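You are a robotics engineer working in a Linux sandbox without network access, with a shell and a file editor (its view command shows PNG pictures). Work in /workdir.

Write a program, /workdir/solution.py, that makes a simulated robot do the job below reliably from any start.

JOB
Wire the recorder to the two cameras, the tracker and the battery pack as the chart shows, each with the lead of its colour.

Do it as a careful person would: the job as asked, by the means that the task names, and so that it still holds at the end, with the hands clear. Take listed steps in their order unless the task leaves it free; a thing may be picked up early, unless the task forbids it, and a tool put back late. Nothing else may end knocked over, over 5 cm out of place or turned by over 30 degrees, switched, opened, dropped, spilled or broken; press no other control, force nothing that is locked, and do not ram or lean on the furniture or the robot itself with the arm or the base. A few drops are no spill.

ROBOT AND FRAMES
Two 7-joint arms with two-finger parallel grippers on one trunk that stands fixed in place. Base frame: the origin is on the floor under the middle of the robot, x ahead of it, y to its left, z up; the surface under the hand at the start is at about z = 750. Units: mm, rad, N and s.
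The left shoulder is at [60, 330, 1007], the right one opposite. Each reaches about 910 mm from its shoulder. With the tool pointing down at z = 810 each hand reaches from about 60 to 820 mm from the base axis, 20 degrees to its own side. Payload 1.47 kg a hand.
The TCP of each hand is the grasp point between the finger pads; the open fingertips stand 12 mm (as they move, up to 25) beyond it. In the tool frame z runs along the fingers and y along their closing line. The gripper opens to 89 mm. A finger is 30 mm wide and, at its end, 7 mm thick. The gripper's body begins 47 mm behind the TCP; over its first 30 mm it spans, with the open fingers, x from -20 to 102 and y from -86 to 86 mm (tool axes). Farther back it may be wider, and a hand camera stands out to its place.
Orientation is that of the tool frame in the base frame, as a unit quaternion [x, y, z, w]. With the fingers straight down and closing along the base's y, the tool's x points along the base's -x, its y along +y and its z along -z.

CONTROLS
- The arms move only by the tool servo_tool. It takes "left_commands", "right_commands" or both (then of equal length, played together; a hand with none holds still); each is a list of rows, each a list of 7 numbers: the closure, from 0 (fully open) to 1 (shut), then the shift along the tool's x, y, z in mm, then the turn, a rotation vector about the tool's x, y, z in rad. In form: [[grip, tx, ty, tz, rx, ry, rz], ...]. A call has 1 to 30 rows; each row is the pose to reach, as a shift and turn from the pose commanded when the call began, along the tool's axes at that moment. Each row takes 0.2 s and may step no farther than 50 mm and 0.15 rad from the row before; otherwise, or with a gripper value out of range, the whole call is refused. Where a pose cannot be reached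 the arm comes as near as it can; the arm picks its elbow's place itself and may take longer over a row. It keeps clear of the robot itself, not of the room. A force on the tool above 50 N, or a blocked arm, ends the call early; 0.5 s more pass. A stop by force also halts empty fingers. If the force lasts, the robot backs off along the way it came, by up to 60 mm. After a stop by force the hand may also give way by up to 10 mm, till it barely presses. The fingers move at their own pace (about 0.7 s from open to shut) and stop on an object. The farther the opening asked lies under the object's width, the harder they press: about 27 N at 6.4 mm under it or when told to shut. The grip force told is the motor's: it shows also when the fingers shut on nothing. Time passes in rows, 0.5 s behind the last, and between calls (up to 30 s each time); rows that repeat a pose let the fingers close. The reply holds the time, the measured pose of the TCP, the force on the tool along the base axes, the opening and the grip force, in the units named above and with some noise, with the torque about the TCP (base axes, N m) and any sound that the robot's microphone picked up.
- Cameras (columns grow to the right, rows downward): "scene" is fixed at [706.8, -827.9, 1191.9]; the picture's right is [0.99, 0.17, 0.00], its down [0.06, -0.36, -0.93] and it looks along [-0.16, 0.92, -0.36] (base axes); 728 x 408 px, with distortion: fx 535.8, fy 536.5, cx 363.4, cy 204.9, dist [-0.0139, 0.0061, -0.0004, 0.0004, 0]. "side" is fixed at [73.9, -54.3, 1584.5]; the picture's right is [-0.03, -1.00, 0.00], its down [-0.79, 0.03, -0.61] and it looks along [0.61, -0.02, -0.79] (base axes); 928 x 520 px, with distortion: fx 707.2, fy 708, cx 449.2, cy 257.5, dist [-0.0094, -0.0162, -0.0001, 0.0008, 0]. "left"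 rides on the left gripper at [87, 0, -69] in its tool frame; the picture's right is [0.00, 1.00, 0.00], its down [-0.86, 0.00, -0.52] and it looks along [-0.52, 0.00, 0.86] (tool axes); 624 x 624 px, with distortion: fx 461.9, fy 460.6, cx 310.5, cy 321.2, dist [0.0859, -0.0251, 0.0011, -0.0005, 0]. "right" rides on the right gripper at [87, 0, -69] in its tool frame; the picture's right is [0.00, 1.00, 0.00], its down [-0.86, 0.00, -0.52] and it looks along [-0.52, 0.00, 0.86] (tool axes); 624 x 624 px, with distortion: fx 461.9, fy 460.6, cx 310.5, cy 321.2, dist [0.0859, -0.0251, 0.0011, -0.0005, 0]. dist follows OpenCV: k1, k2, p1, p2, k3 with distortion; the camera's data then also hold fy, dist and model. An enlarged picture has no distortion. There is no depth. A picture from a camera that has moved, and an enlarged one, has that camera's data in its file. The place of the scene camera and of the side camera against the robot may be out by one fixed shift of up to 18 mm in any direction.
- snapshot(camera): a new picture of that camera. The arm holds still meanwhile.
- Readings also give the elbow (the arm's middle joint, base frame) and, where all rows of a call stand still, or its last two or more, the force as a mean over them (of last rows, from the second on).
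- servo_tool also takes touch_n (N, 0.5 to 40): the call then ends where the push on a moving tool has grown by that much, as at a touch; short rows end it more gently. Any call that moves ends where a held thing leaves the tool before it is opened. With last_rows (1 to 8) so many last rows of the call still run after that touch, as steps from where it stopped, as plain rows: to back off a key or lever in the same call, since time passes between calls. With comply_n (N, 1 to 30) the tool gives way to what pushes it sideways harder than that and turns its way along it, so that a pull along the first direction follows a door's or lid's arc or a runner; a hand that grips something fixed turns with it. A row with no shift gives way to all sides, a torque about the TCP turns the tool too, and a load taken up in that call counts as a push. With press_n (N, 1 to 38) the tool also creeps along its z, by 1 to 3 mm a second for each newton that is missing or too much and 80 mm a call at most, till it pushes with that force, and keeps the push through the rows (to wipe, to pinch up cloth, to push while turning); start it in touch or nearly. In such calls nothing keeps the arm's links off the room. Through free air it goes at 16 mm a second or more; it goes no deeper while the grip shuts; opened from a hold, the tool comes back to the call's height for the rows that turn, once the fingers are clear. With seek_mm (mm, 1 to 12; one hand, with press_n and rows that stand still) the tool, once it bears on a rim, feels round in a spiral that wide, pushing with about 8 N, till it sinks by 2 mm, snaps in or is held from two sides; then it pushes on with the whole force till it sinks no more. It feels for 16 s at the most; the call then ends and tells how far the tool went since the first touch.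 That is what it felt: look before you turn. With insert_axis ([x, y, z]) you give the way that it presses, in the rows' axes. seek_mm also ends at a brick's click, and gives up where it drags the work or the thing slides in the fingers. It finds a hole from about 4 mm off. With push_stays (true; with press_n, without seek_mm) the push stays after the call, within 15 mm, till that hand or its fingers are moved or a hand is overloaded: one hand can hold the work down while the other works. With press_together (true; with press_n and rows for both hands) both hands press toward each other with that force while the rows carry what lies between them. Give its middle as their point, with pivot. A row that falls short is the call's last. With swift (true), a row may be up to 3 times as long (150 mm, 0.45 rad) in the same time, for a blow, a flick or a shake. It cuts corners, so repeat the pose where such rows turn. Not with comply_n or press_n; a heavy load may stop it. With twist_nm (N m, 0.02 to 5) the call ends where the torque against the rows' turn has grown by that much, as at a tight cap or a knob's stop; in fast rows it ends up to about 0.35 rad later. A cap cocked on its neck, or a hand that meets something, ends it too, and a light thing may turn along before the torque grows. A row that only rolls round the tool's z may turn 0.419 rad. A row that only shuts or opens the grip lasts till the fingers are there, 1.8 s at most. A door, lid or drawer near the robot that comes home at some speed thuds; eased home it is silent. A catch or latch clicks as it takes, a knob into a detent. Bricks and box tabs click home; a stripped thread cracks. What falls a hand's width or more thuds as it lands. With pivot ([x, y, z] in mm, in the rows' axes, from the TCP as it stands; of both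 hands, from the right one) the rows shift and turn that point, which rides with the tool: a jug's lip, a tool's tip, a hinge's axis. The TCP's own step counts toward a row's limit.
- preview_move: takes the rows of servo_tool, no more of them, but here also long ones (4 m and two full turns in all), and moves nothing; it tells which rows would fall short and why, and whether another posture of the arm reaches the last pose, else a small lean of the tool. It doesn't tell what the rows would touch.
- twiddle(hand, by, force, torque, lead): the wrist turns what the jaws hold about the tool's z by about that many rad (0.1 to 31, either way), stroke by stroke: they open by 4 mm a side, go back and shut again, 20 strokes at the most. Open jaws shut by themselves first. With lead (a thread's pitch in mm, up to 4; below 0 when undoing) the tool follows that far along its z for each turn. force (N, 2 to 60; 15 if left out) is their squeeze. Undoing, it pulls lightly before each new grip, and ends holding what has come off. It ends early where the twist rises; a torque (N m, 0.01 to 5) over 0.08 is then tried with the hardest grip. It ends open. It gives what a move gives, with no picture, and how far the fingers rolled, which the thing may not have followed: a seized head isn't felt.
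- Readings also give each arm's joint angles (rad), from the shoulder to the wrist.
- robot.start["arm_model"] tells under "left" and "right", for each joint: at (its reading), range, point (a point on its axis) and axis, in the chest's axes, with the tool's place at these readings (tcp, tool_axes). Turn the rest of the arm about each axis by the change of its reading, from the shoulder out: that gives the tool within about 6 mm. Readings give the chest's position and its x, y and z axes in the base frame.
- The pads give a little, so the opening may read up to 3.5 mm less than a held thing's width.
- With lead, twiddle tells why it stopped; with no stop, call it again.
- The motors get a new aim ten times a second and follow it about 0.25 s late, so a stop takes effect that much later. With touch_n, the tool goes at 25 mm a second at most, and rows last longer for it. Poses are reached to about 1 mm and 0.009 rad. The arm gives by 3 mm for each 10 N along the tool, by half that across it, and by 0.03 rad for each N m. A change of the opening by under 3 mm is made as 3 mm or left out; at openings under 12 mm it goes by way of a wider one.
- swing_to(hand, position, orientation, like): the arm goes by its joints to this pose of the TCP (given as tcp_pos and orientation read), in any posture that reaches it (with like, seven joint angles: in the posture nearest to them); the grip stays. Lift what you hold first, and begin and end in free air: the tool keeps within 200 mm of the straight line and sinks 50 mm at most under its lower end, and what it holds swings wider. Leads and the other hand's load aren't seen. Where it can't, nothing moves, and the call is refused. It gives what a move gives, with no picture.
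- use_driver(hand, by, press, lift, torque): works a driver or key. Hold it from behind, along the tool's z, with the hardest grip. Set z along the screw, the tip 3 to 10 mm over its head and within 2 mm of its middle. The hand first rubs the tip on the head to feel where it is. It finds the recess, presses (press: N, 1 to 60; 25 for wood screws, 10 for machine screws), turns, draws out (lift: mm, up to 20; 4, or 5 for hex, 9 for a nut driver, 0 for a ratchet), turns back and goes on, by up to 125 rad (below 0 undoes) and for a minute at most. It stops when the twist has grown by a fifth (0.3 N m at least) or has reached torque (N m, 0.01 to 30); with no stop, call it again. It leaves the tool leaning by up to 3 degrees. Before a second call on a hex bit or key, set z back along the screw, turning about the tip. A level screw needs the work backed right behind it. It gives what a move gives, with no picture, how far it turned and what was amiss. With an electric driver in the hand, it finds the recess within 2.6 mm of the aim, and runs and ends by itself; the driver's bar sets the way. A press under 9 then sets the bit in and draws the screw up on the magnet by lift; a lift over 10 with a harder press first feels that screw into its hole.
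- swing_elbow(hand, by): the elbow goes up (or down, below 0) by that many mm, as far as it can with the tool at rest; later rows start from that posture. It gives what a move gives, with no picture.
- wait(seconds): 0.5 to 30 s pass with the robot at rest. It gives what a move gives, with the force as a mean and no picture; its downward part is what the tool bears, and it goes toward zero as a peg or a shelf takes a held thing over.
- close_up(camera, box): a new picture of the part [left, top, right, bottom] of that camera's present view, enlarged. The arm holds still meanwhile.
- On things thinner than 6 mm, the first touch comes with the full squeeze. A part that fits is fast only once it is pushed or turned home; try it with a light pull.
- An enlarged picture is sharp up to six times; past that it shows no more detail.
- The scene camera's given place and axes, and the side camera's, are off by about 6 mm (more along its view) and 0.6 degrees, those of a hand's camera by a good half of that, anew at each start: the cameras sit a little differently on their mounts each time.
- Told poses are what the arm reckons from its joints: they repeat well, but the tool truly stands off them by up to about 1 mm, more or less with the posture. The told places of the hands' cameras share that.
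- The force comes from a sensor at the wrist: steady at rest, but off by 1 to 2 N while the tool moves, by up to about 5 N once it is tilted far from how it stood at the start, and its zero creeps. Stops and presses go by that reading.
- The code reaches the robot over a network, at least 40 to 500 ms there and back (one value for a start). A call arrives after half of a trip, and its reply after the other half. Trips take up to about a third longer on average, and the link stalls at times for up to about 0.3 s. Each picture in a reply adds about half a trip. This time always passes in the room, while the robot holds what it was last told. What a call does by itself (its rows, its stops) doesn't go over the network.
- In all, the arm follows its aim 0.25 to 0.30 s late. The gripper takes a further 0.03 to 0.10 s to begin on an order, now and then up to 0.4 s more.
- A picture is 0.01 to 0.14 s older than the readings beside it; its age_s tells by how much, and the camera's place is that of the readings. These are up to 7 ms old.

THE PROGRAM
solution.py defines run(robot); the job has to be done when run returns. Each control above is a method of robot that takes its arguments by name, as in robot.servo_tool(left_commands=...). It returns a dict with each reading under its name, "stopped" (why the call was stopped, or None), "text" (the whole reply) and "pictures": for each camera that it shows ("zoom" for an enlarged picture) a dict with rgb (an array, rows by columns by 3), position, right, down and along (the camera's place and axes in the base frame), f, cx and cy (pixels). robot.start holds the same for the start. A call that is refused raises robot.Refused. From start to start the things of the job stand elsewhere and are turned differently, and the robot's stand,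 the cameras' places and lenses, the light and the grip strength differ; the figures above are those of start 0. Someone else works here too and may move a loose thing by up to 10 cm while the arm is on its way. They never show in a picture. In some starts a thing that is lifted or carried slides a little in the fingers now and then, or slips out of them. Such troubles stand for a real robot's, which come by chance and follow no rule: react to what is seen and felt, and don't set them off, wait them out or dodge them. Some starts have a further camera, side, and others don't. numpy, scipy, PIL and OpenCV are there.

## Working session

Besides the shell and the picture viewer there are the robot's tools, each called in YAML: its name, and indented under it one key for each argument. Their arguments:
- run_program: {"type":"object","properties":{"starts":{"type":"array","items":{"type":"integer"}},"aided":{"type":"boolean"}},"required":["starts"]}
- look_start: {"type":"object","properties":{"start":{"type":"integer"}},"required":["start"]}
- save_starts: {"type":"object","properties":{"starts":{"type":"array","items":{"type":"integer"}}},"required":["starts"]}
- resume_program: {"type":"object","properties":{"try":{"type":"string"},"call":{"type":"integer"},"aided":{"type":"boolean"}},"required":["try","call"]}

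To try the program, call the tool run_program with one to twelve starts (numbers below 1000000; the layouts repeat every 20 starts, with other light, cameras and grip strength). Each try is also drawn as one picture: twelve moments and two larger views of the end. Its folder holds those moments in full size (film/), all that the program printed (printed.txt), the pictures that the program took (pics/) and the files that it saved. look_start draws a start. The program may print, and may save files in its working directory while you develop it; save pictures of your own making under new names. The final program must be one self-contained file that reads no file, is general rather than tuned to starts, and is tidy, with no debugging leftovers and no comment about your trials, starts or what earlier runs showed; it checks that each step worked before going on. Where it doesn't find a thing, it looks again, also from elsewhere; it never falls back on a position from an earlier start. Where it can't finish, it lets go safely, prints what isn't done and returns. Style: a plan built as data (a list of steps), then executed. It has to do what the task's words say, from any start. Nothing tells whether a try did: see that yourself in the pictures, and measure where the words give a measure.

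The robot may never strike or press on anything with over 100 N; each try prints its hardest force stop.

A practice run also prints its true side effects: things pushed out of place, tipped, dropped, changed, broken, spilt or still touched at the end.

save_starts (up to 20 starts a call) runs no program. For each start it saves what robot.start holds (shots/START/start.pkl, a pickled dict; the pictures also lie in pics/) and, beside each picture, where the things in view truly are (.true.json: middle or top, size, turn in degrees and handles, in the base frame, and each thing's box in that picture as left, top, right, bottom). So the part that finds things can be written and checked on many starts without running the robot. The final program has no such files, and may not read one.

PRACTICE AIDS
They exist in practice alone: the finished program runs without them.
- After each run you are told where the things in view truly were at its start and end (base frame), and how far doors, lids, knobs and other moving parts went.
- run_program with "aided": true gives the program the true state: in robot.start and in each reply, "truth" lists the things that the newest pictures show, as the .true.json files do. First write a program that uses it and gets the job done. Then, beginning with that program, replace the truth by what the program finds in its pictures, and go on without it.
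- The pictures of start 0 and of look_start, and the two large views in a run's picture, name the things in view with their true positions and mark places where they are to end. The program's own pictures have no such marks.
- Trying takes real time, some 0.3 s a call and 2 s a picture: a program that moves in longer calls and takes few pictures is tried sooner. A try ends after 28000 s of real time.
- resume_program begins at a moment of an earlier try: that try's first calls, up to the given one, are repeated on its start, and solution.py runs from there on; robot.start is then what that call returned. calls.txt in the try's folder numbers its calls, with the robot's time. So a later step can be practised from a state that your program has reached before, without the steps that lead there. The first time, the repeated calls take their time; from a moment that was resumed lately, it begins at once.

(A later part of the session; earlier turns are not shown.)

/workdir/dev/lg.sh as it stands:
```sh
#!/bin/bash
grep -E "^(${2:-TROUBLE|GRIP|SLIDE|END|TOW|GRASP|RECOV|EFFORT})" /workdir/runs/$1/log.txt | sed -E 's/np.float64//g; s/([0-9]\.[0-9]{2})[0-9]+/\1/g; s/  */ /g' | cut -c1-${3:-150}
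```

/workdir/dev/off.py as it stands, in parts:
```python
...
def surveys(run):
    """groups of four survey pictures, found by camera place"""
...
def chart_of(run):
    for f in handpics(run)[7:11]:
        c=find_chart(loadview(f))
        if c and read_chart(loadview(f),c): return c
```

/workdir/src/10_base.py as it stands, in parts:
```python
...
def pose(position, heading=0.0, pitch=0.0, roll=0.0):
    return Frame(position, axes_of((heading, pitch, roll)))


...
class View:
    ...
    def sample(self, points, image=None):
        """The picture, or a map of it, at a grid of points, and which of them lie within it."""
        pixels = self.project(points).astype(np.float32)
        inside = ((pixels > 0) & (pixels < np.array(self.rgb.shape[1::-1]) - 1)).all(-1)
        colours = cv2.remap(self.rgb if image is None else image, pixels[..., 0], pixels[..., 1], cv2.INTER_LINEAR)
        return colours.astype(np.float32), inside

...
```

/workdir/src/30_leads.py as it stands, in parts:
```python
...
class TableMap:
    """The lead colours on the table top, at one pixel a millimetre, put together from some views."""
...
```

View /workdir/runs/024_start31/film.png

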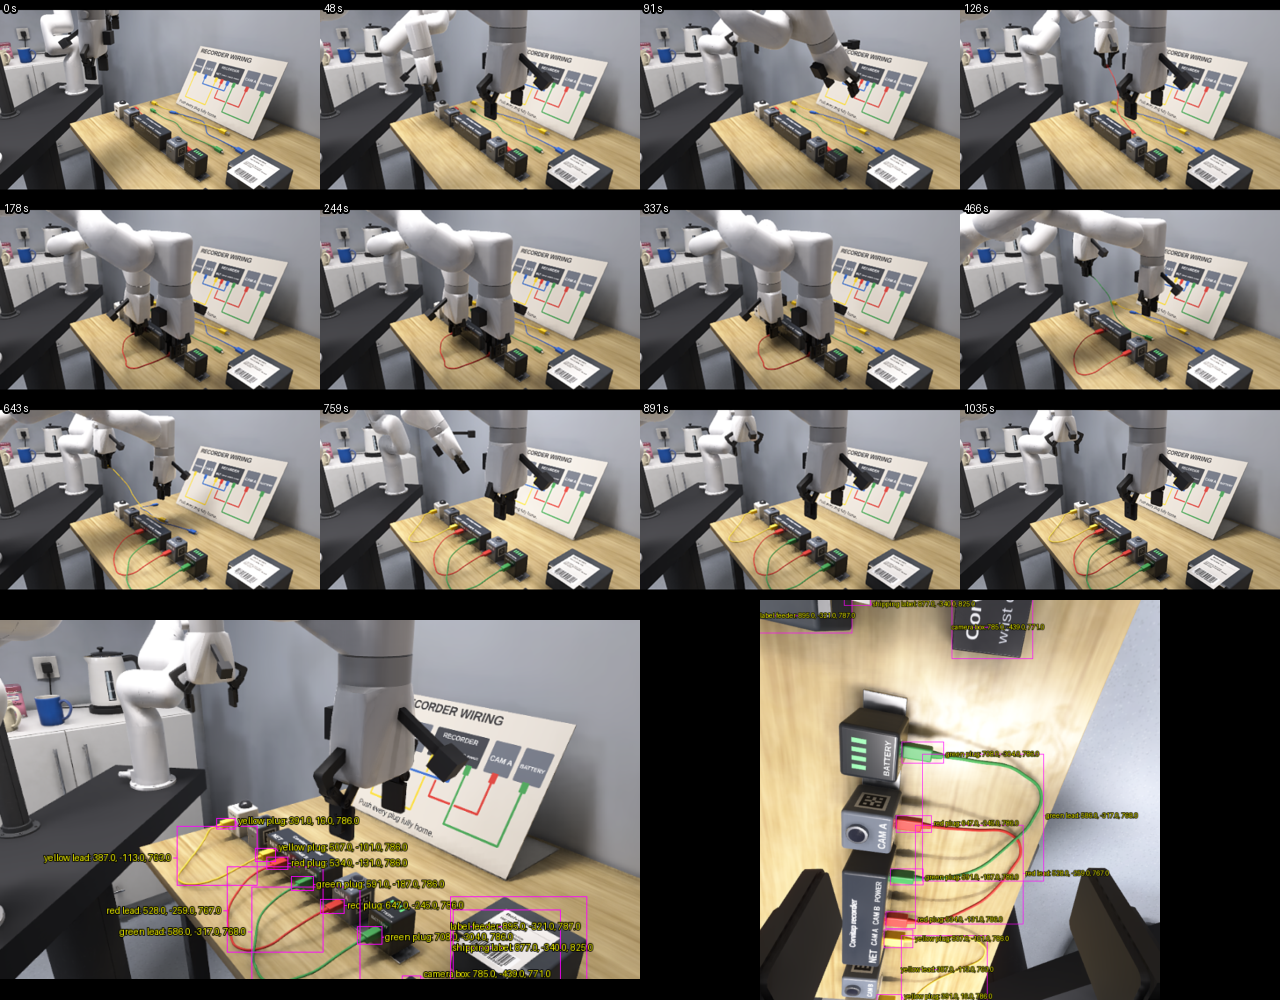

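```bash
cd /workdir && awk '/STEP lay the yellow/{f=1} f' runs/024_start31/log.txt | grep -v '^PUSH' | grep -v 'shift<push_in' | sed -E 's/np.float64//g; s/([0-9]\.[0-9]{2})[0-9]+/\1/g; s/  */ /g; s/ q\[[^]]*\] e\[[^]]*\]//g' | cut -c1-260 | head -110; ls runs/024_start31/pics | wc -l
```

```text
STEP lay the yellow lead ready
STEP take one of its plugs
588s 433 jaws<look_at_plug<take | L [-139.9 38.2 259.8] [175.1 -0.3 0.0] F[0.1 0.3 0.5] w35.6/0
590s 434 try_move<look_from<look_at_plug | L [-23.2 213.5 133.7] [-173.9 0.2 0.1] F[-0.2 0.6 0.3] w35.6/0
591s 435 rest<look_from<look_at_plug {'seconds': 0.5} | L [-23.2 213.3 133.9] [-173.9 0.1 0.0] F[-0.0 0.6 0.5] w35.6/0 | R [470.2 -48.6 238.8] [-169.6 0.4 -0.0] F[0.0 -0.1 -0.1] w88.8/0
436 look_from<look_at_plug<take {'camera': 'left'}
 T 
SEEN yellow network False [-24.26 214.94 7. ] -173.63 0.11
GRASP [-16.8 215.77 25.9 ] [-173.64 -0. 0. ] 27 -8.1
594s 437 jaws<close_on<pick | L [-23.1 213.3 133.9] [-173.9 0.1 0.0] F[-0.1 0.6 0.6] w26.4/0
595s 438 try_move<move<close_on | L [-18.2 213.9 100.6] [-173.4 0.1 0.0] F[0.1 0.6 0.4] w26.4/0
599s 439 try_move<close_on<pick {'touch_n': 5} | L [-17.0 214.6 30.7] [-173.4 0.1 0.0] F[-0.3 0.6 0.7] w26.4/0
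600s 440 try_move<close_on<pick {'touch_n': 5} | L [-17.1 215.2 25.7] [-173.4 -0.2 -0.3] F[-0.6 -0.0 1.9] w26.4/0
601s 441 jaws<close_on<pick | L [-17.4 215.4 25.8] [-173.4 -0.2 -0.2] F[-0.4 -0.0 1.2] w16.0/28
603s 442 try_move<move<pick | L [-18.1 215.0 101.1] [-173.4 -0.1 -0.3] F[0.1 0.6 0.1] w16.0/28
443 look_in_hand<sits_well<take {'camera': 'left', 'box': [187, 335, 433, 581]}
 T y [337.9 265.5 7.0] 6 t89; y [-26.9 214.6 83.0] 187 t90; b [97.5 221.7 6.0] 196 t87
GRIP left network 16.0 [ 20.25 0. -19.06] -0.3 0.12 [0. 0.18 0.18]
STEP take its other plug
TOW [352.38 268.91 7. ] [196.49 178.91 7. ] 210
606s 444 try_move<move<take_second | L [84.1 114.3 208.9] [-149.8 0.2 0.3] F[-0.4 0.9 0.8] w16.0/28
609s 445 try_move<move<take_second | L [-70.9 21.6 209.9] [-149.4 -0.2 -0.1] F[0.5 0.5 0.2] w16.0/28
610s 446 jaws<look_at_plug<take_second | R [470.0 -48.6 238.9] [-169.6 0.4 -0.0] F[0.4 -0.4 0.0] w34.8/0
613s 447 try_move<look_from<look_at_plug | R [194.4 169.9 134.2] [-149.8 -0.2 0.1] F[0.4 -0.4 -0.1] w34.8/0
614s 448 rest<look_from<look_at_plug {'seconds': 0.5} | L [-71.0 21.5 209.8] [-149.4 -0.3 -0.2] F[0.3 0.7 0.3] w16.0/28 | R [194.7 169.9 134.7] [-149.8 -0.2 0.1] F[0.4 -0.2 -0.1] w34.8/0
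449 look_from<look_at_plug<take_second {'camera': 'right'}
 T y [218.4 137.5 9.0] 24 t82; y [-78.6 17.3 192.0] 211 t90; b [341.5 189.9 5.0] 24 t90; b [62.2 177.8 9.0] 83 t76
SEEN yellow network False [218.16 138.5 7. ] 26.73 0.23
617s 450 try_move<look_from<look_at_plug | R [214.3 138.3 134.3] [-153.1 0.1 -0.1] F[0.7 -0.1 -0.2] w34.8/0
618s 451 rest<look_from<look_at_plug {'seconds': 0.5} | L [-71.3 21.7 209.8] [-149.4 -0.3 -0.2] F[-0.0 0.7 0.4] w16.0/28 | R [214.5 138.2 134.3] [-153.1 0.1 -0.1] F[0.5 -0.1 -0.2] w34.8/0
452 look_from<look_at_plug<take_second {'camera': 'right'}
 T y [-79.3 18.0 192.0] 211 t90; b [62.2 177.8 9.0] 83 t75
SEEN yellow network False [218.54 138.53 7. ] 24.99 0.14
623s 453 try_move<park<take_second | R [471.6 -48.4 240.8] [-169.9 0.2 0.1] F[0.4 -0.3 -0.2] w34.8/0
TOW [217.18 137.89 7. ] [188.99 148.15 7. ] 160
626s 454 try_move<move<take_second | L [-74.5 242.4 209.0] [160.3 0.3 0.2] F[-0.4 1.3 -0.1] w16.0/28
628s 455 try_move<move<take_second | L [-103.0 252.2 209.6] [160.2 -0.2 -0.1] F[0.2 0.5 0.3] w16.0/29
630s 456 try_move<look_from<look_at_plug | R [189.6 147.5 135.1] [160.2 -0.1 -0.1] F[0.5 -0.4 0.4] w34.8/0
631s 457 rest<look_from<look_at_plug {'seconds': 0.5} | L [-102.5 252.4 209.7] [160.3 -0.2 -0.1] F[-0.0 0.1 0.2] w16.0/28 | R [188.7 147.2 133.8] [160.4 -0.1 0.1] F[0.1 -0.4 -0.2] w34.8/0
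458 look_from<look_at_plug<take_second {'camera': 'right'}
 T y [200.7 163.7 9.0] 355 t80; y [-110.4 255.6 191.0] 160 t90; b [337.2 187.0 5.0] 18 t90; b [-5.0 233.7 9.0] 130 t77
SEEN yellow network False [200.6 165.14 7. ] -5.88 0.19
636s 459 try_move<park<take_second | R [470.9 -49.6 240.5] [-169.8 -0.2 -0.3] F[0.2 -0.5 0.0] w34.8/0
TOW [199.11 165.3 7. ] [142.73 144.77 7. ] 200
638s 460 try_move<move<take_second | L [-93.8 57.1 210.3] [-160.2 -0.0 0.0] F[-0.0 0.6 0.2] w16.0/28
640s 461 try_move<move<take_second | L [-148.4 37.3 209.0] [-159.7 -0.1 0.1] F[-0.0 0.4 0.8] w16.0/28
643s 462 try_move<look_from<look_at_plug | R [143.8 142.9 133.5] [-159.8 -0.0 0.1] F[0.4 -0.6 0.0] w34.8/0
644s 463 rest<look_from<look_at_plug {'seconds': 0.5} | L [-148.0 37.4 208.9] [-159.7 -0.0 0.1] F[0.0 -0.1 0.1] w16.0/28 | R [143.8 142.9 133.5] [-159.8 -0.0 0.1] F[0.4 -0.5 0.0] w34.8/0
464 look_from<look_at_plug<take_second {'camera': 'right'}
 T y [141.4 141.1 8.0] 22 t87; y [-156.3 34.3 191.0] 200 t90; b [282.1 175.7 5.0] 14 t90; b [-8.6 206.1 6.0] 86 t86
SEEN yellow network False [142.58 142.82 7. ] 21.53 0.13
648s 465 try_move<park<take_second | R [470.2 -48.1 239.7] [-169.3 0.1 0.1] F[-0.0 0.1 -0.2] w34.8/0
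651s 466 try_move<move<let_hang | L [-148.1 36.4 440.1] [-179.6 -0.3 0.0] F[0.0 0.0 0.0] w16.0/28
656s 467 try_move<move<let_hang | L [136.4 92.6 438.4] [178.5 -24.3 -5.3] F[0.1 0.0 0.1] w16.0/28 || heard: thud, thud
658s 468 try_move<move<let_hang | L [249.3 115.9 439.3] [177.9 -34.2 -7.6] F[-0.3 0.3 0.1] w16.0/28
660s 469 try_move<move<let_hang | L [250.5 114.0 350.1] [178.9 -24.6 -5.2] F[-0.5 0.2 0.0] w16.0/28
TOW [306. 115. 0.] [286. 115. 0.] 180
664s 470 try_move<move<take_second | L [-4.2 113.1 208.8] [-179.7 0.1 0.4] F[-0.1 0.2 0.6] w16.0/28
665s 471 try_move<move<take_second | L [-24.3 113.1 210.8] [-179.5 -0.3 -0.1] F[0.2 0.5 0.4] w16.0/28
667s 472 try_move<look_from<look_at_plug | R [285.7 116.5 134.8] [180.0 0.0 -0.4] F[0.2 -0.4 -0.1] w34.8/0
668s 473 rest<look_from<look_at_plug {'seconds': 0.5} | L [-24.3 113.5 210.6] [-179.5 -0.2 -0.1] F[0.2 0.2 0.6] w16.0/28 | R [286.5 116.1 135.3] [180.0 -0.1 -0.4] F[0.4 -0.3 -0.1] w34.8/0
474 look_from<look_at_plug<take_second {'camera': 'right'}
 T y [275.7 122.7 7.0] 2 t90; y [-33.3 113.5 192.0] 181 t90; b [-118.9 117.0 -741.0] 340 t87; b [-96.2 182.1 -744.0] 134 t90
SEEN yellow network False [276.58 123.62 7. ] 2.30 0.09
671s 475 try_move<look_from<look_at_plug | R [273.7 123.8 134.8] [-177.3 0.3 -0.0] F[0.4 -0.2 -0.4] w34.8/0
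672s 476 rest<look_from<look_at_plug {'seconds': 0.5} | L [-24.0 113.6 210.5] [-179.5 -0.2 -0.1] F[0.2 0.2 0.5] w16.0/28 | R [273.9 123.6 134.7] [-177.3 0.3 -0.0] F[0.7 -0.3 -0.3] w34.8/0
477 look_from<look_at_plug<take {'camera': 'right'}
 T y [-32.6 114.2 192.0] 180 t90
SEEN yellow network False [276.55 123.67 7. ] 2.49 0.08
GRASP [269.06 123.34 25.9 ] [-177.51 -0. 0. ] 27 -8.1
674s 478 jaws<close_on<pick | R [273.9 123.7 134.7] [-177.3 0.3 -0.0] F[0.5 -0.1 -0.2] w26.8/0
676s 479 try_move<move<close_on | R [269.4 124.3 101.5] [-177.3 -0.2 0.4] F[0.4 -0.2 -0.1] w26.8/0
681s 480 try_move<close_on<pick {'touch_n': 5} | R [267.9 122.8 29.5] [-177.3 -0.0 -0.3] F[0.4 -0.4 -0.1] w26.8/0
682s 481 try_move<close_on<pick {'touch_n': 5} | R [269.7 123.5 25.2] [-177.3 -0.0 -0.3] F[0.4 -0.1 -0.2] w26.8/0
683s 482 jaws<close_on<pick | R [269.7 123.5 25.1] [-177.3 0.3 0.1] F[0.5 -0.5 0.3] w16.0/28
684s 483 try_move<move<pick | R [269.0 123.3 99.7] [-177.3 0.3 0.2] F[0.2 -0.4 -0.6] w16.0/28
484 look_in_hand<sits_well<take {'camera': 'right', 'box': [171, 296, 437, 562]}
 T y [274.3 124.1 82.0] 3 t90; y [-33.3 113.5 192.0] 180 t90
GRIP right network 16.0 [-19.21 -0. -18.31] 1.0 0.12 [180. 0.32 0.12]
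STEP carry it over the rail
687s 485 try_move<move<carry | L [-52.3 85.8 219.2] [-178.4 0.4 0.0] F[0.1 0.4 0.4] w16.0/28 | R [257.7 94.9 220.5] [-177.8 -0.1 -0.4] F[0.2 -0.6 -0.2] w16.0/27
690s 486 try_move<move<carry | L [-33.8 -72.0 219.5] [-179.6 -0.4 0.2] F[-0.3 0.4 0.3] w16.0/28 | R [274.6 -69.9 219.9] [-179.6 -0.2 0.2] F[0.4 -0.4 -0.1] w16.0/28
694s 487 try_move<move<carry | L [0.2 -70.5 159.3] [90.5 0.2 0.2] F[0.1 0.5 0.3] w16.0/28 | R [240.8 -68.8 160.0] [-90.1 0.0 -0.3] F[0.5 -0.6 0.1] w16.0/28
695s 488 try_move<move<carry | L [0.6 -61.9 109.3] [90.0 -0.0 -0.1] F[0.1 0.5 0.8] w16.0/28 | R [241.1 -60.8 119.2] [-89.7 0.1 0.2] F[0.2 -0.1 -0.3] w16.0/28
STEP plug it into the tracker socket
696s 489 try_move<move<find_socket | L [0.8 -58.9 88.6] [90.0 -0.0 -0.1] F[-0.3 0.3 0.7] w16.0/28
490 look_in_hand<follow_slide<find_socket {'camera': 'left', 'box': [187, 335, 433, 581]}
 T y [241.1 -54.8 101.0] 90 t90; y [-0.1 -49.9 70.0] 90 t90
SLIDE left [ 0.3 -0.36 -0.9 -0.39 -0.14] 0.12 
698s 491 try_move<move<find_socket | L [0.4 -47.7 54.0] [90.6 -0.3 -0.5] F[0.1 0.2 1.0] w16.0/27
END True True [-0.34 13.46 35.77] [-0.12 3.96 -0.1 ]
715s 509 jaws<let_go<plug_in | L [0.0 -20.9 54.6] [90.5 -0.3 -0.5] F[-0.3 0.3 0.7] w24.8/0
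717s 510 shift<let_go<plug_in | L [-0.1 -20.0 130.3] [90.5 -0.3 -0.6] F[0.1 0.4 0.5] w24.8/0
720s 511 try_move<park<plug_in | L [-139.5 38.8 259.8] [175.3 0.2 0.1] F[-0.1 0.6 0.8] w24.8/0
STEP plug it into the recorder NET socket
721s 512 try_move<move<find_socket | R [165.1 -56.6 89.0] [-89.8 0.1 -0.0] F[0.6 -0.2 -0.1] w16.0/28
513 look_in_hand<follow_slide<find_socket {'camera': 'right', 'box': [171, 296, 437, 562]}
 T y [164.7 -50.6 71.0] 90 t90; y [-0.1 -11.7 36.0] 91 t90
SLIDE right [-1.56 0.12 -0.51 -1.38 0.86] 0.21 
724s 514 try_move<move<find_socket | R [165.4 -46.2 52.9] [-89.6 0.4 0.3] F[0.4 -0.2 0.1] w16.0/28
END True True [164.54 14.48 35.97] [ 1.3 6.5 -2.5]
743s 534 jaws<let_go<plug_in | R [165.0 -18.1 53.9] [-89.6 0.3 0.2] F[0.5 -0.2 0.0] w24.8/0
744s 535 shift<let_go<plug_in | R [165.1 -18.3 129.0] [-89.6 0.3 0.2] F[-0.1 -0.1 -0.1] w24.8/0
747s 536 try_move<park<plug_in | R [470.4 -47.9 239.4] [-169.6 0.0 -0.1] F[0.4 -0.1 -0.1] w24.8/0
STEP check the sockets and look over the table
749s 537 jaws<survey<execute | L [-139.3 38.5 259.7] [175.1 0.5 0.1] F[-0.0 0.3 0.6] w88.8/0
752s 538 try_move<look_from<survey | L [90.9 13.9 236.1] [90.5 -31.0 0.2] F[-0.1 0.2 0.5] w88.8/0
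754s 539 rest<look_from<survey {'seconds': 0.5} | L [90.7 13.9 236.4] [90.5 -31.0 0.1] F[-0.0 0.3 0.6] w88.8/0 | R [470.4 -47.9 239.5] [-169.6 0.1 0.0] F[0.4 0.1 -0.1] w24.8/0
540 look_from<survey<execute {'camera': 'left'}
 T y [164.7 -12.4 36.0] 90 t90
172
```

```bash
cd /workdir && python3 dev/t13.py runs/024_start31 2 2>&1 | tail -3; cat dev/t13.py; cat dev/mont.py
```

```text
11
# top views (table map pictures) of the surveys of a run
exec(open('/workdir/dev/off.py').read())
run=sys.argv[1]; S=surveys(run); print(len(S)); ch=chart_of(run) or pose((190,320,0),0,0,63)
tiles=[]
for k in map(int,sys.argv[2:]):
    t=TableMap(S[k],ch); im=np.zeros(t.source.shape+(3,),np.uint8)
    for i,v in enumerate(t.views):
        c,_=v.sample(t.points); im[t.source==i]=c[t.source==i]
    im=np.ascontiguousarray(im[::-1]); cv2.putText(im,str(k),(5,20),0,.7,(255,255,255),2); tiles.append(im)
while len(tiles)%2: tiles.append(tiles[0]*0)
Image.fromarray(np.vstack([np.hstack(tiles[i:i+2]) for i in range(0,len(tiles),2)])).save('/workdir/v/a.png')
import sys,numpy as np,cv2
from PIL import Image
def mont(files,out,cols=3,size=None):
    ims=[]
    for f in files:
        im=np.array(Image.open(f).convert('RGB')) if isinstance(f,str) else f.copy()
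        if size: im=cv2.resize(im,(size,int(size*im.shape[0]/im.shape[1])),interpolation=cv2.INTER_AREA if size<im.shape[1] else cv2.INTER_CUBIC)
        if isinstance(f,str): cv2.putText(im,f.split('/')[-1][:-4],(5,18),0,0.55,(255,0,255),2)
        ims.append(im)
    h=max(i.shape[0] for i in ims); w=max(i.shape[1] for i in ims)
    rows=-(-len(ims)//cols); M=np.zeros((rows*h,cols*w,3),np.uint8)
    for k,im in enumerate(ims):
        M[k//cols*h:k//cols*h+im.shape[0],k%cols*w:k%cols*w+im.shape[1]]=im
    Image.fromarray(M).save(out)
if __name__=='__main__':
    mont(sys.argv[4:],sys.argv[1],int(sys.argv[2]),int(sys.argv[3]) or None)
```

```bash
cd /workdir && python3 dev/t13.py runs/024_start31 0 2 >/dev/null; cp v/a.png v/b.png; ls runs/024_start31/pics | grep png | sed -n '35,62p' | tr '\n' ' '; ls runs/024_start31/film
```

```text
390_right.png 393_right.png 400_zoom.png 407_zoom.png 432_zoom.png 461_left.png 465_left.png 471_right.png 475_right.png 480_left.png 487_zoom.png 494_right.png 497_right.png 503_right.png 510_right.png 520_right.png 523_right.png 531_zoom.png 537_zoom.png 561_zoom.png 588_left.png 593_left.png 599_right.png 602_right.png 607_left.png 611_left.png 617_right.png 620_right.png 00_0s.png
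01_48s.png
02_91s.png
03_126s.png
04_178s.png
05_244s.png
06_337s.png
07_466s.png
08_643s.png
09_759s.png
10_891s.png
11_1035s.png
```

View /workdir/v/b.png

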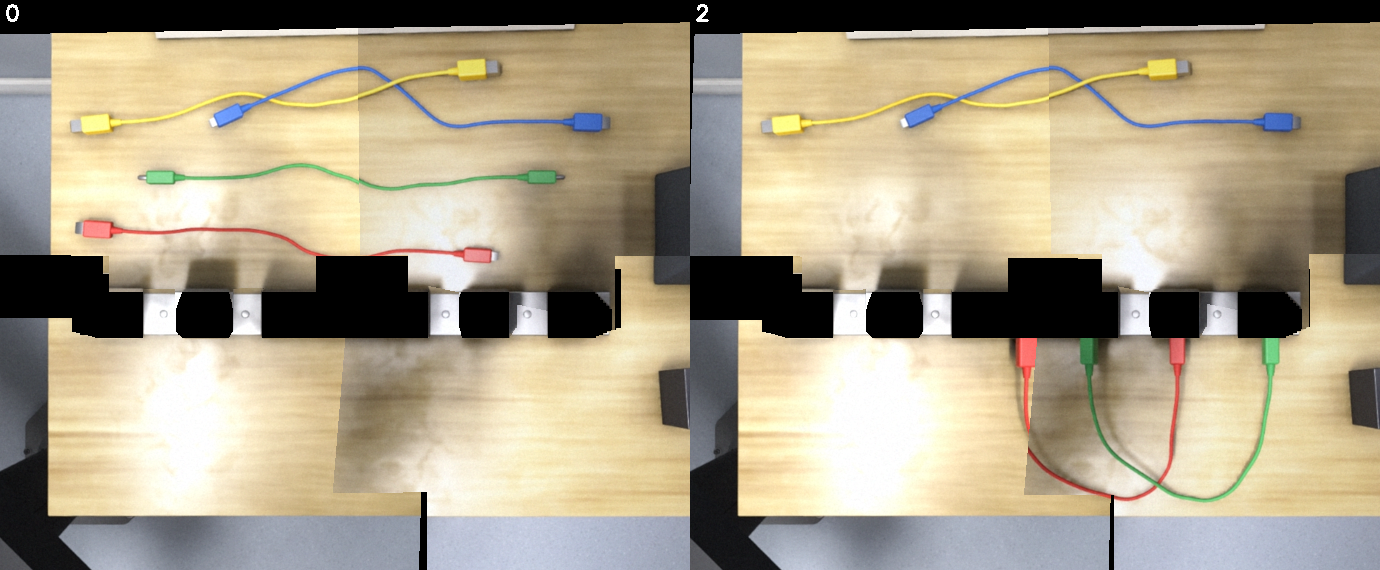

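```bash
cd /workdir && for r in runs/024_*; do echo $r; grep -E '^(LEAD|EFFORT)' $r/log.txt | head -5 | sed -E 's/\[\(.*\)\]//; s/np.float64//g; s/([0-9]\.[0-9]{1})[0-9]+/\1/g' | tr '\n' ' '; echo; grep -c '^END False' $r/log.txt;  grep -E '^(TROUBLE|DRAG)' $r/log.txt | head -8; grep -E 'heard' $r/log.txt | grep -v snap | sed -E 's/.*\|\|//' | sort | uniq -c; done
cat > dev/t20.py <<'EOF'
exec(open('/workdir/dev/off.py').read())
tiles=[]
for a in sys.argv[1:]:
    run,k=(a.split(':')+['0'])[:2]; run='runs/'+run
    S=surveys(run); ch=chart_of(run) or pose((190,320,0),0,0,63)
    t=TableMap(S[int(k)],ch,((-90,560),(20,330))); im=np.zeros(t.source.shape+(3,),np.uint8)
    for i,v in enumerate(t.views):
        c,_=v.sample(t.points); im[t.source==i]=c[t.source==i]
    im=np.ascontiguousarray(im[::-1]); cv2.putText(im,a,(5,300),0,.6,(255,0,255),2); tiles.append(im)
while len(tiles)%2: tiles.append(tiles[0]*0)
Image.fromarray(np.vstack([np.hstack(tiles[i:i+2]) for i in range(0,len(tiles),2)])).save('/workdir/v/a.png')
EOF
python3 dev/t20.py 020_start21 020_start27 020_start29 024_start35 024_start38 019_start5 024_start33 020_start22
```

```text
runs/024_start28
LEAD red  {} LEAD green  {} LEAD blue  {'yellow': 1.5} LEAD yellow  {} EFFORT {'red': (2.3), 'green': (16.6), 'blue': (52.6), 'yellow': (28.1)} 
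1
runs/024_start30
LEAD red  {} LEAD green  {} LEAD blue  {'yellow': 1.5} LEAD yellow  {} EFFORT {'red': (14.1), 'green': (15.2), 'blue': (52.7), 'yellow': (25.3)} 
2
runs/024_start31
LEAD red  {} LEAD green  {} LEAD blue  {'yellow': 1.5} LEAD yellow  {'blue': 1.6} EFFORT {'red': (12.2), 'green': (17.1), 'blue': (55.9), 'yellow': (32.2)} 
13
TROUBLE the blue lead could not be laid clear
TROUBLE the blue lead could not be laid clear
TROUBLE the blue lead could not be laid clear
TROUBLE the blue lead could not be laid clear
TROUBLE the blue lead could not be laid clear
TROUBLE the blue lead could not be laid clear
TROUBLE the blue lead could not be laid clear
TROUBLE the blue lead could not be laid clear
      1  heard: thud, thud
runs/024_start33
LEAD red  {} LEAD green  {} LEAD blue  {} LEAD yellow  {'blue': 1.6} EFFORT {'red': (7.5), 'green': (8.5), 'blue': (54.2), 'yellow': (21.2)} 
0
DRAG left [121.85 221.26   5.  ] [ -0. -55.   0.]
runs/024_start35
LEAD red  {} LEAD green  {} LEAD blue  {} LEAD yellow  {} EFFORT {'red': (11.4), 'green': (20.3), 'blue': (30.8), 'yellow': (18.9)} 
11
runs/024_start36
LEAD red  {} LEAD green  {'red': 1.8, 'yellow': 1.8} LEAD blue  {} LEAD yellow  {} EFFORT {'red': (5.8), 'green': (21.2), 'blue': (33.2), 'yellow': (22.7)} 
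0
runs/024_start38
LEAD red  {'green': 1.7} LEAD green  {} LEAD blue  {} LEAD yellow  {} EFFORT {'red': (11.4), 'green': (6.2), 'blue': (33.4), 'yellow': (23.4)} 
11
runs/024_start39
LEAD red  {} LEAD green  {} LEAD blue  {} LEAD yellow  {} EFFORT {'red': (17.8), 'green': (11.0), 'blue': (59.3), 'yellow': (20.5)} 
0
TROUBLE the blue plug slipped out of the left hand
```

View /workdir/v/a.png

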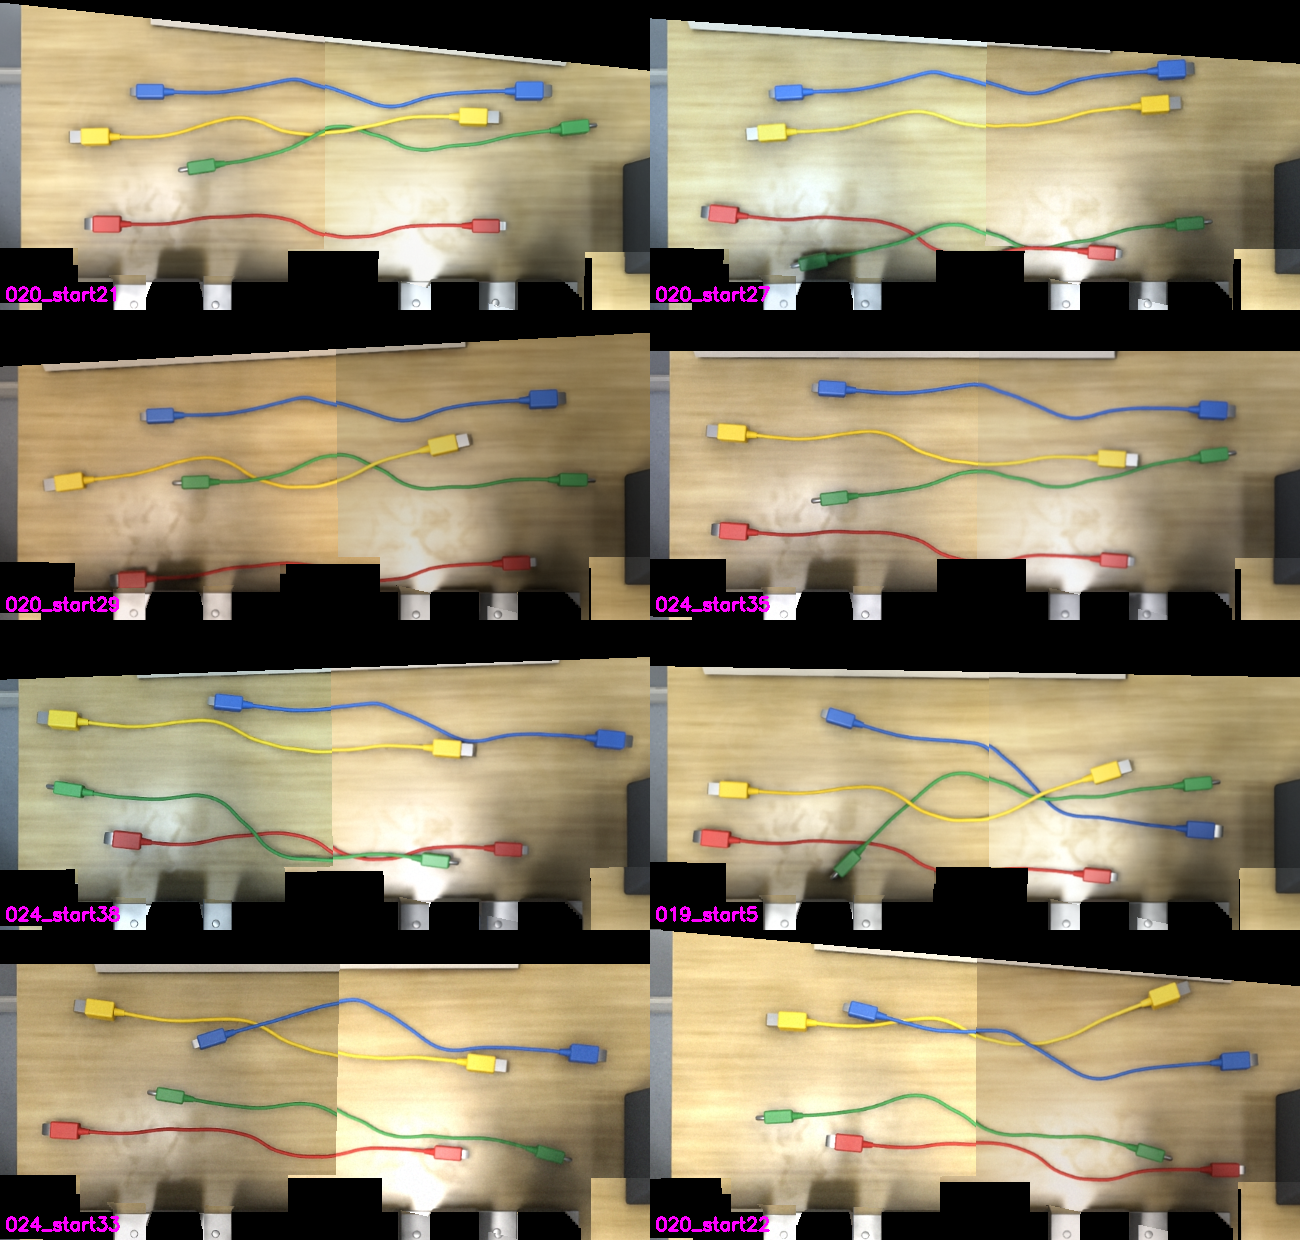

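```bash
cd /workdir && for r in 024_start35 024_start38 024_start30 024_start28; do echo == $r; dev/lg.sh $r 'GRASP|GRIP|SLIDE|END' 120 | awk '{l[NR]=$0} END{for(i=1;i<=NR;i++){ if(l[i] ~ /END False/ && l[i-1] !~ /END False/){ for(j=i-7;j<=i+15;j++) if(j>0) print l[j]; print "--" }}}' | head -40; done; echo; for r in runs/024_*; do dev/lg.sh $(basename $r) 'GRIP' 120; done | awk '{print}' | grep -vE '\[ ?-?(0|180)\.[0-9]* +-?0\.[0-9]* +-?0\.[0-9]* *\]'
```

```text
== 024_start35
GRASP [ -0.81 205.26 25.9 ] [175.73 -0. 0. ] 27 -8.1
GRIP left network 16.0 [ 19.6 -0. -19.41] -0.2 0.15 [0. 0.1 0.05]
GRASP [229.86 110.81 28.51] [176.61 -0. 8. ] 27 -0.09
GRIP right network 16.7 [-20.05 0. -21.74] 1.5 0.12 [180. -0.12 8.12]
SLIDE left [ 0.59 -0.08 -1.08 -0.56 -0.07] 0.13 
END True True [-0.33 12.52 35.73] [-1.26 5.23 1.1 ]
SLIDE right [-1.75 0. -0.48 -1.01 -2.59] 0.12 
END False False [164.27 -0.98 36.37] [-0.28 0.28 0.2 ]
END False False [164.49 -0.2 34.67] [-0.14 0.14 0.1 ]
END False False [165.12 0.86 36.37] [0. 0. 0.1]
END False False [166.04 -0.06 35.97] [-0. -0.14 -0.2 ]
END False False [163.99 -0.41 34.97] [ 0.07 -0.07 0.2 ]
END False False [164.7 -1.97 33.17] [-0. -0.14 -0.1 ]
END False False [164.35 -0.13 35.27] [-0.21 0.07 0.2 ]
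END False False [166.53 -2.25 33.07] [-0.14 0. 0.3 ]
END False False [163.99 -1.97 33.57] [-0.14 0.14 -0.3 ]
END False False [166.53 -1.83 37.77] [-0.14 -0.14 -0.1 ]
END False False [164.13 0.01 36.47] [-0.07 -0.07 -0.3 ]
GRASP [164.91 -58.19 27.27] [-87.36 -0. 4. ] 27 -4.1
GRIP right network 16.0 [-20.29 0. -20.62] 0.6 0.17 [180. 0.07 4.11]
SLIDE right [-1.03 0.09 -0.53 -1.53 -3.43] 0.12 taken
END True True [164.73 13.92 34.99] [ 2.06 7.56 -5.6 ]
GRASP [100.09 141.58 25.9 ] [-173.32 -0. 0. ] 24 -7.19
--
== 024_start38
SLIDE right [-0.87 0.23 -0.6 -1.98 0.77] 0.12 
END True True [164.99 16.01 35.92] [-0.54 4.81 -3.6 ]
GRASP [144. 243.89 28.37] [173.96 -0. -8. ] 25 1.31
GRIP left USB-C 14.3 [ 19.9 -0. -23.42] -1.6 0.15 [-0. -0.13 8.06]
GRASP [275.48 147.27 25.9 ] [-166.14 -0. 0. ] 28 -8.4
GRIP right USB-A 17.2 [-19.81 -0. -20.94] -0.1 0.12 [180. -0. 0.]
SLIDE left [-1.65 0.63 -0.52 -1.63 -0.45] 0.14 
END False False [84.86 -1. 35.88] [-0.43 -0.56 1.1 ]
END False False [84.78 -3.05 34.18] [ 0.07 0.07 -0.1 ]
END False False [84.56 -1.22 36.09] [-0.01 -0.85 0.6 ]
END False False [84.51 -1.07 35.68] [-0.57 -0.99 1.7 ]
END False False [83.43 -0.79 35.69] [-0.08 -0.92 1.7 ]
END False False [84.57 -2.68 31.6 ] [-0.07 -0.07 0.2 ]
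END False False [85.05 -1.86 38.09] [ 0.21 -0.21 0.1 ]
END False False [85.44 -2.62 33.7 ] [ 0.21 -0.07 0.1 ]
END False False [84.34 -1.29 34.79] [-0.22 -0.92 1.5 ]
END False False [84.79 -1.22 35.98] [ 0.07 -0.5 0.2 ]
END False False [83.67 -1.31 35.75] [ 0.07 -0.21 -0.1 ]
GRASP [ 87.05 -49.5 25.9 ] [112.04 -0. 0. ] 25 -7.5
GRIP left USB-C 14.0 [ 20.01 0. -21.3 ] -0.6 0.19 [ 0. 0.1 -0.06]
SLIDE left [-0.92 -0.05 -0.26 -1.71 0.03] 0.14 
END True True [84.3 6.12 35.95] [-1.25 3.68 1.5 ]
SLIDE right [-0.16 0.2 -0.24 -0.91 -0.47] 0.12 
--
== 024_start30
GRASP [84.3 89.94 29.73] [177.74 -0. 12. ] 28 3.59
GRIP left USB-A 17.6 [ 19.99 -0. -25.58] -0.3 0.13 [ -0. -0.3 -11.91]
GRASP [238.73 128.47 25.9 ] [162.77 -0. 0. ] 25 -7.5
GRIP right USB-C 14.0 [-19.53 0. -21.38] -1.3 0.11 [180. -0.14 -0.22]
SLIDE left [-0.14 -1.05 0.07 0.57 -0.04] 0.13 
END True True [203.88 9.84 35.79] [-1.98 1.56 -0.2 ]
SLIDE right [ 0.04 -0.32 -0.17 -2.35 0.48] 0.12 
END False False [365.6 -0.65 36.08] [ 0.07 -0.21 -0.1 ]
END False False [365.87 -1.85 32.68] [ 0.35 -0.07 0.1 ]
END True True [364.57 8.54 36.25] [ 2.69 5.37 -4.7 ]
GRASP [ 94.23 157.1 25.9 ] [178.88 -0. 0. ] 24 -7.19
GRIP left barrel 12.9 [ 20.28 0. -20.14] -0.5 0.1 [-0. -0.02 -0.26]
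GRASP [321.99 124.15 25.9 ] [-171.56 -0. 0. ] 24 -7.19
GRIP right barrel 12.9 [-20.43 0. -19.85] -1.3 0.12 [180. -0.04 0.11]
SLIDE left [-0. -0.48 -0.15 1.04 -0.18] 0.11 
END True True [283.71 10.58 35.06] [-2.26 1.13 -0.5 ]
SLIDE right [ 0.5 -0.4 -0.23 -1.38 -0.05] 0.11 
END True True [449.38 12.18 36.07] [ 2.48 6.57 -2.7 ]
GRASP [ 19.38 211.44 25.9 ] [-178.46 -0. 0. ] 27 -8.1
GRIP left network 16.0 [ 19.91 -0. -18.8 ] 0.4 0.11 [0. 0.11 0.04]
GRASP [225.92 178.92 25.9 ] [-157.65 -0. 0. ] 27 -8.1
GRIP right network 16.0 [-19.51 0. -19.52] -1.8 0.13 [180. 0.05 -0.22]
SLIDE left [ 0.96 -0.36 -0.3 0.84 -0.2 ] 0.12 
--
== 024_start28
GRASP [ 88.2 122.19 25.9 ] [172.31 -0. 0. ] 28 -8.4
GRIP left USB-A 16.8 [ 19.83 0. -20.28] -1.7 0.12 [ 0. -0.15 -0.2 ]
GRASP [330.26 118.13 25.9 ] [158.7 -0. 0. ] 25 -7.5
GRIP right USB-C 13.9 [-20.4 0. -20.56] -0.2 0.16 [180. -0.09 0.35]
SLIDE left [-1.95 0.02 -0.28 -0.99 0.14] 0.12 
END True True [204.91 10.33 36.22] [0.28 2.26 0.5 ]
SLIDE right [-0.55 -0.35 -0.21 -1.75 -0.48] 0.11 
END False False [364.97 0.29 35.89] [-0.21 -0.21 -0.5 ]
END True True [364.84 8.3 35.82] [ 1.68 5.38 -2.9 ]
GRASP [ 2.38 176.46 25.9 ] [177.28 -0. 0. ] 24 -7.19
GRIP left barrel 13.2 [ 19.94 -0. -19.54] -1.3 0.12 [ 0. -0.05 0.1 ]
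GRASP [257.76 127.72 25.9 ] [-165.64 -0. 0. ] 24 -7.19
GRIP right barrel 13.2 [-20.13 0. -19.39] 0.0 0.1 [180. -0.19 -0.17]
SLIDE left [-0.69 -0.08 -0.56 0.24 0.41] 0.1 
END True True [284.68 11.1 35.86] [-2.69 1.55 -0.3 ]
SLIDE right [-0.29 -0.17 -0.28 -0.95 -0.9 ] 0.11 
END True True [449.49 12.32 35.76] [ 1.26 5.09 -1.1 ]
GRASP [-13.93 261.81 25.9 ] [170.08 -0. 0. ] 27 -8.1
GRIP left network 16.1 [ 20.44 -0. -19.09] -1.7 0.16 [-0. 0.1 0.05]
GRASP [201.92 173.17 25.9 ] [-155.18 -0. 0. ] 27 -8.1
GRIP right network 16.1 [-19.8 -0. -19.37] 0.7 0.13 [180. -0.13 0.09]
SLIDE left [-0.86 -0.03 -0.85 -0.04 -0.02] 0.13 
END True True [-0.25 13.45 35.72] [ 0.77 3.33 -0.4 ]
--

GRIP left USB-A 17.6 [ 19.99 -0. -25.58] -0.3 0.13 [ -0. -0.3 -11.91]
GRIP left USB-A 17.6 [ 19.65 0. -23.06] -0.6 0.1 [ 0. 0.29 -7.92]
GRIP left USB-A 17.7 [ 19.92 0. -23.6 ] 0.3 0.11 [ 0. 0.03 -8.06]
GRIP right network 16.7 [-20.05 0. -21.74] 1.5 0.12 [180. -0.12 8.12]
GRIP right network 16.0 [-20.29 0. -20.62] 0.6 0.17 [180. 0.07 4.11]
GRIP left USB-C 14.3 [ 20.12 -0. -22.5 ] 0.1 0.22 [-0. -0.19 3.81]
GRIP right USB-C 14.4 [-19.97 0. -23.7 ] -1.8 0.14 [180. -0.25 7.8 ]
GRIP right barrel 13.3 [-19.54 -0. -24.87] -7.3 0.25 [180. 0.08 4.33]
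GRIP left USB-A 17.2 [ 20.08 0. -25.24] -1.8 0.1 [ 0. -8.41 0.08]
GRIP left network 16.1 [ 20.42 0. -19.93] -0.7 0.15 [-0. -0.17 3.95]
GRIP left USB-C 14.3 [ 19.9 -0. -23.42] -1.6 0.15 [-0. -0.13 8.06]
GRIP left USB-A 17.3 [ 19.4 0. -29.69] -1.0 0.1 [ 0. -15.8 0.53]
GRIP left USB-C 14.4 [ 20.38 0. -21.54] -1.4 0.22 [ 0. -0.01 4. ]
```

```bash
cd /workdir && awk '/STEP lay the blue/{f=1} f' runs/024_start39/log.txt | grep -v '^PUSH' | grep -v 'shift<push_in' | sed -E 's/np.float64//g; s/([0-9]\.[0-9]{2})[0-9]+/\1/g; s/  */ /g; s/ q\[[^]]*\] e\[[^]]*\]//g' | cut -c1-240 | grep -v '^ T $' | head -60
```

```text
STEP lay the blue lead ready
STEP take one of its plugs
479s 332 jaws<look_at_plug<take | L [-139.7 41.1 261.7] [174.7 0.0 -0.1] F[-0.0 0.1 -0.1] w35.2/0
481s 333 try_move<look_from<look_at_plug | L [83.7 244.6 135.7] [171.0 0.3 0.2] F[0.6 0.3 -0.4] w35.2/0
482s 334 rest<look_from<look_at_plug {'seconds': 0.5} | L [83.3 244.8 135.2] [171.1 0.3 0.0] F[0.1 0.4 -0.4] w35.2/0 | R [469.8 -50.6 241.7] [-170.2 0.1 0.1] F[-0.6 0.1 0.1] w88.8/0
335 look_from<look_at_plug<take {'camera': 'left'}
SEEN blue USB-C False [ 85.97 245.49 5. ] 172.04 0.09
GRASP [ 89.71 243.4 27.2 ] [172.04 -0. -4. ] 25 -2.87
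484s 336 jaws<close_on<pick | L [83.4 244.9 135.2] [171.1 0.3 0.0] F[-0.1 0.5 -0.1] w25.3/0
485s 337 try_move<move<close_on | L [89.9 238.9 104.0] [171.8 -0.0 -4.0] F[0.5 0.1 -0.4] w25.3/0
489s 338 try_move<close_on<pick {'touch_n': 5} | L [90.7 242.5 33.2] [171.8 -0.1 -4.0] F[0.2 0.4 -0.2] w25.3/0
490s 339 try_move<close_on<pick {'touch_n': 5} | L [89.9 244.4 28.7] [171.8 -0.1 -4.0] F[0.4 0.2 -0.1] w25.3/0
491s 340 jaws<close_on<pick | L [91.1 244.1 28.9] [171.8 -0.0 -4.0] F[0.4 0.4 0.4] w14.4/28
492s 341 try_move<move<pick | L [89.4 239.1 103.4] [171.8 -0.1 -4.0] F[0.4 0.2 -0.3] w0.0/22 || stopped in row 4 (left hand): the held thing left the tool; the commanded pose is now the measured one
TROUBLE the blue plug slipped out of the left hand
493s 342 rest<clear_hands<recover {'seconds': 0.5} | L [89.5 239.0 103.4] [171.8 -0.1 -4.0] F[0.5 0.5 -0.4] w0.0/22 | R [469.7 -50.6 241.8] [-170.2 0.1 0.1] F[-0.6 0.1 0.0] w88.8/0
494s 343 jaws<let_go<clear_hands | L [89.6 238.9 103.4] [171.8 -0.1 -4.0] F[0.1 0.4 -0.2] w9.9/0
496s 344 shift<let_go<clear_hands | L [88.5 234.1 177.4] [171.8 -0.1 -4.0] F[0.2 0.5 0.2] w9.9/0
498s 345 try_move<park<clear_hands | L [-140.3 41.3 262.0] [174.7 -0.1 -0.0] F[0.1 0.3 0.1] w9.9/0
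STEP look over the table
499s 346 jaws<survey<execute | L [-140.1 40.9 261.8] [174.7 -0.0 0.0] F[0.1 0.1 0.1] w88.3/0
503s 347 try_move<look_from<survey | L [90.4 14.3 237.7] [89.9 -30.9 0.2] F[-0.1 0.3 0.1] w88.3/0
504s 348 rest<look_from<survey {'seconds': 0.5} | L [90.7 14.5 238.1] [89.8 -30.8 0.2] F[-0.2 -0.2 0.0] w88.3/0 | R [469.9 -50.7 241.8] [-170.2 0.1 0.1] F[-0.5 0.2 0.3] w88.8/0
349 look_from<survey<execute {'camera': 'left'}
 T b [457.4 194.1 5.0] 351 t90; b [79.1 244.3 5.0] 170 t90
508s 350 try_move<look_from<survey | L [89.5 81.2 236.7] [-113.3 -30.8 0.2] F[0.4 0.4 -0.3] w88.3/0
510s 351 try_move<look_from<survey | L [90.4 91.4 237.6] [-90.4 -30.9 0.0] F[0.1 0.8 0.1] w88.3/0
511s 352 rest<look_from<survey {'seconds': 0.5} | L [90.2 91.5 237.5] [-90.6 -31.0 -0.1] F[0.1 0.4 -0.3] w88.3/0 | R [469.7 -50.6 241.8] [-170.2 0.1 0.1] F[-0.6 0.4 0.0] w88.8/0
353 look_from<survey<execute {'camera': 'left'}
514s 354 try_move<park<survey | L [-139.9 40.4 259.5] [174.8 -0.2 0.1] F[0.4 0.4 -0.1] w88.3/0
518s 355 settle<park<survey {'hand': 'left', 'position': [329.44, 152.31, 1011.21], 'like': [-1.43, 0.87, 2.33, 2.37, -0.59, 1.48, 0.3], 'orientation': [0.90, -0.42, 0.0, 0.0]} | L [-139.9 41.3 262.0] [174.6 -0.0 0.1] F[0.2 0.1 -0.3] w88.3/
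519s 356 try_move<look_from<survey | R [311.7 -51.6 237.8] [179.6 -30.9 -0.4] F[0.5 -0.5 0.4] w88.8/0
520s 357 rest<look_from<survey {'seconds': 0.5} | L [-140.0 41.0 261.7] [174.6 0.2 -0.1] F[0.3 0.1 -0.2] w88.3/0 | R [311.2 -50.7 237.6] [179.8 -30.7 -0.1] F[0.1 -0.4 0.4] w88.8/0
358 look_from<survey<execute {'camera': 'right'}
524s 359 try_move<look_from<survey | R [389.8 89.2 237.4] [-89.8 -31.1 0.5] F[-0.3 0.6 0.8] w88.8/0
525s 360 rest<look_from<survey {'seconds': 0.5} | L [-139.9 41.2 261.6] [174.6 0.2 -0.1] F[0.1 0.1 -0.2] w88.3/0 | R [389.6 89.2 237.5] [-89.9 -31.2 0.5] F[-0.2 0.8 0.6] w88.8/0
361 look_from<survey<execute {'camera': 'right'}
529s 362 try_move<park<survey | R [469.9 -51.0 242.1] [-170.2 0.1 0.3] F[-0.6 0.4 -0.1] w88.8/0
530s 363 settle<park<survey {'hand': 'right', 'position': [695.12, -344.15, 991.21], 'like': [0.13, 0.63, -0.2, 1.13, 0.12, 1.42, 0.5], 'orientation': [0.95, -0.30, 0.0, 0.0]} | L [-139.9 41.0 261.5] [174.6 0.2 -0.1] F[0.1 0.0 -0.3] w88.3/0
SOCKET recorder CAM A [205.72 3.47 35. ] 90.75 0.18
SOCKET camera A [366.27 3.99 35. ] 89.98 0.20
SOCKET recorder POWER [285.94 3.8 35. ] 90.91 0.20
SOCKET battery [451.1 4.78 35. ] 90.20 0.26
SOCKET tracker [ 0.92 0.86 35. ] 90.25 0.11
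SOCKET recorder NET [166.37 2.32 35. ] 89.31 0.17
LEAD blue [('USB-C', array([ 75., 243., 5.]), 169, False, (0.13)), ('USB-A', array([457., 195., 6.]), -8, False, (0.12))] {}
EFFORT {'blue': (50.73)}
STEP lay the blue lead ready
STEP take one of its plugs
535s 364 jaws<look_at_plug<take | L [-139.8 41.1 261.6] [174.6 0.2 -0.1] F[-0.1 -0.1 -0.2] w35.2/0
538s 365 try_move<look_from<look_at_plug | L [75.3 244.0 136.3] [168.9 -0.1 -0.1] F[-0.0 0.6 -0.8] w35.2/0
538s 366 rest<look_from<look_at_plug {'seconds': 0.5} | L [75.2 244.4 136.4] [168.9 -0.2 -0.1] F[0.1 0.4 -0.3] w35.2/0 | R [469.9 -51.3 241.3] [-170.3 -0.0 0.0] F[-0.4 0.3 0.2] w88.8/0
367 look_from<look_at_plug<take {'camera': 'left'}
SEEN blue USB-C False [ 78.05 244.41 5. ] 169.89 0.10
GRASP [ 81.72 242.18 27.2 ] [169.89 -0. -4. ] 25 -3.5
540s 368 jaws<close_on<pick | L [75.2 244.5 136.4] [168.9 -0.2 0.0] F[0.3 0.1 -0.3] w25.3/0
541s 369 try_move<move<close_on | L [82.0 236.1 103.4] [169.8 0.0 -4.0] F[0.2 0.5 -0.6] w25.3/0
545s 370 try_move<close_on<pick {'touch_n': 5} | L [82.3 243.1 33.8] [169.8 0.0 -4.0] F[0.3 0.4 -0.1] w25.3/0
546s 371 try_move<close_on<pick {'touch_n': 5} | L [82.8 242.3 27.2] [169.3 0.0 -4.0] F[0.2 0.5 -0.5] w25.3/0
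547s 372 jaws<close_on<pick | L [82.9 242.5 27.7] [169.3 0.0 -4.0] F[0.1 0.4 -0.2] w14.4/27
```

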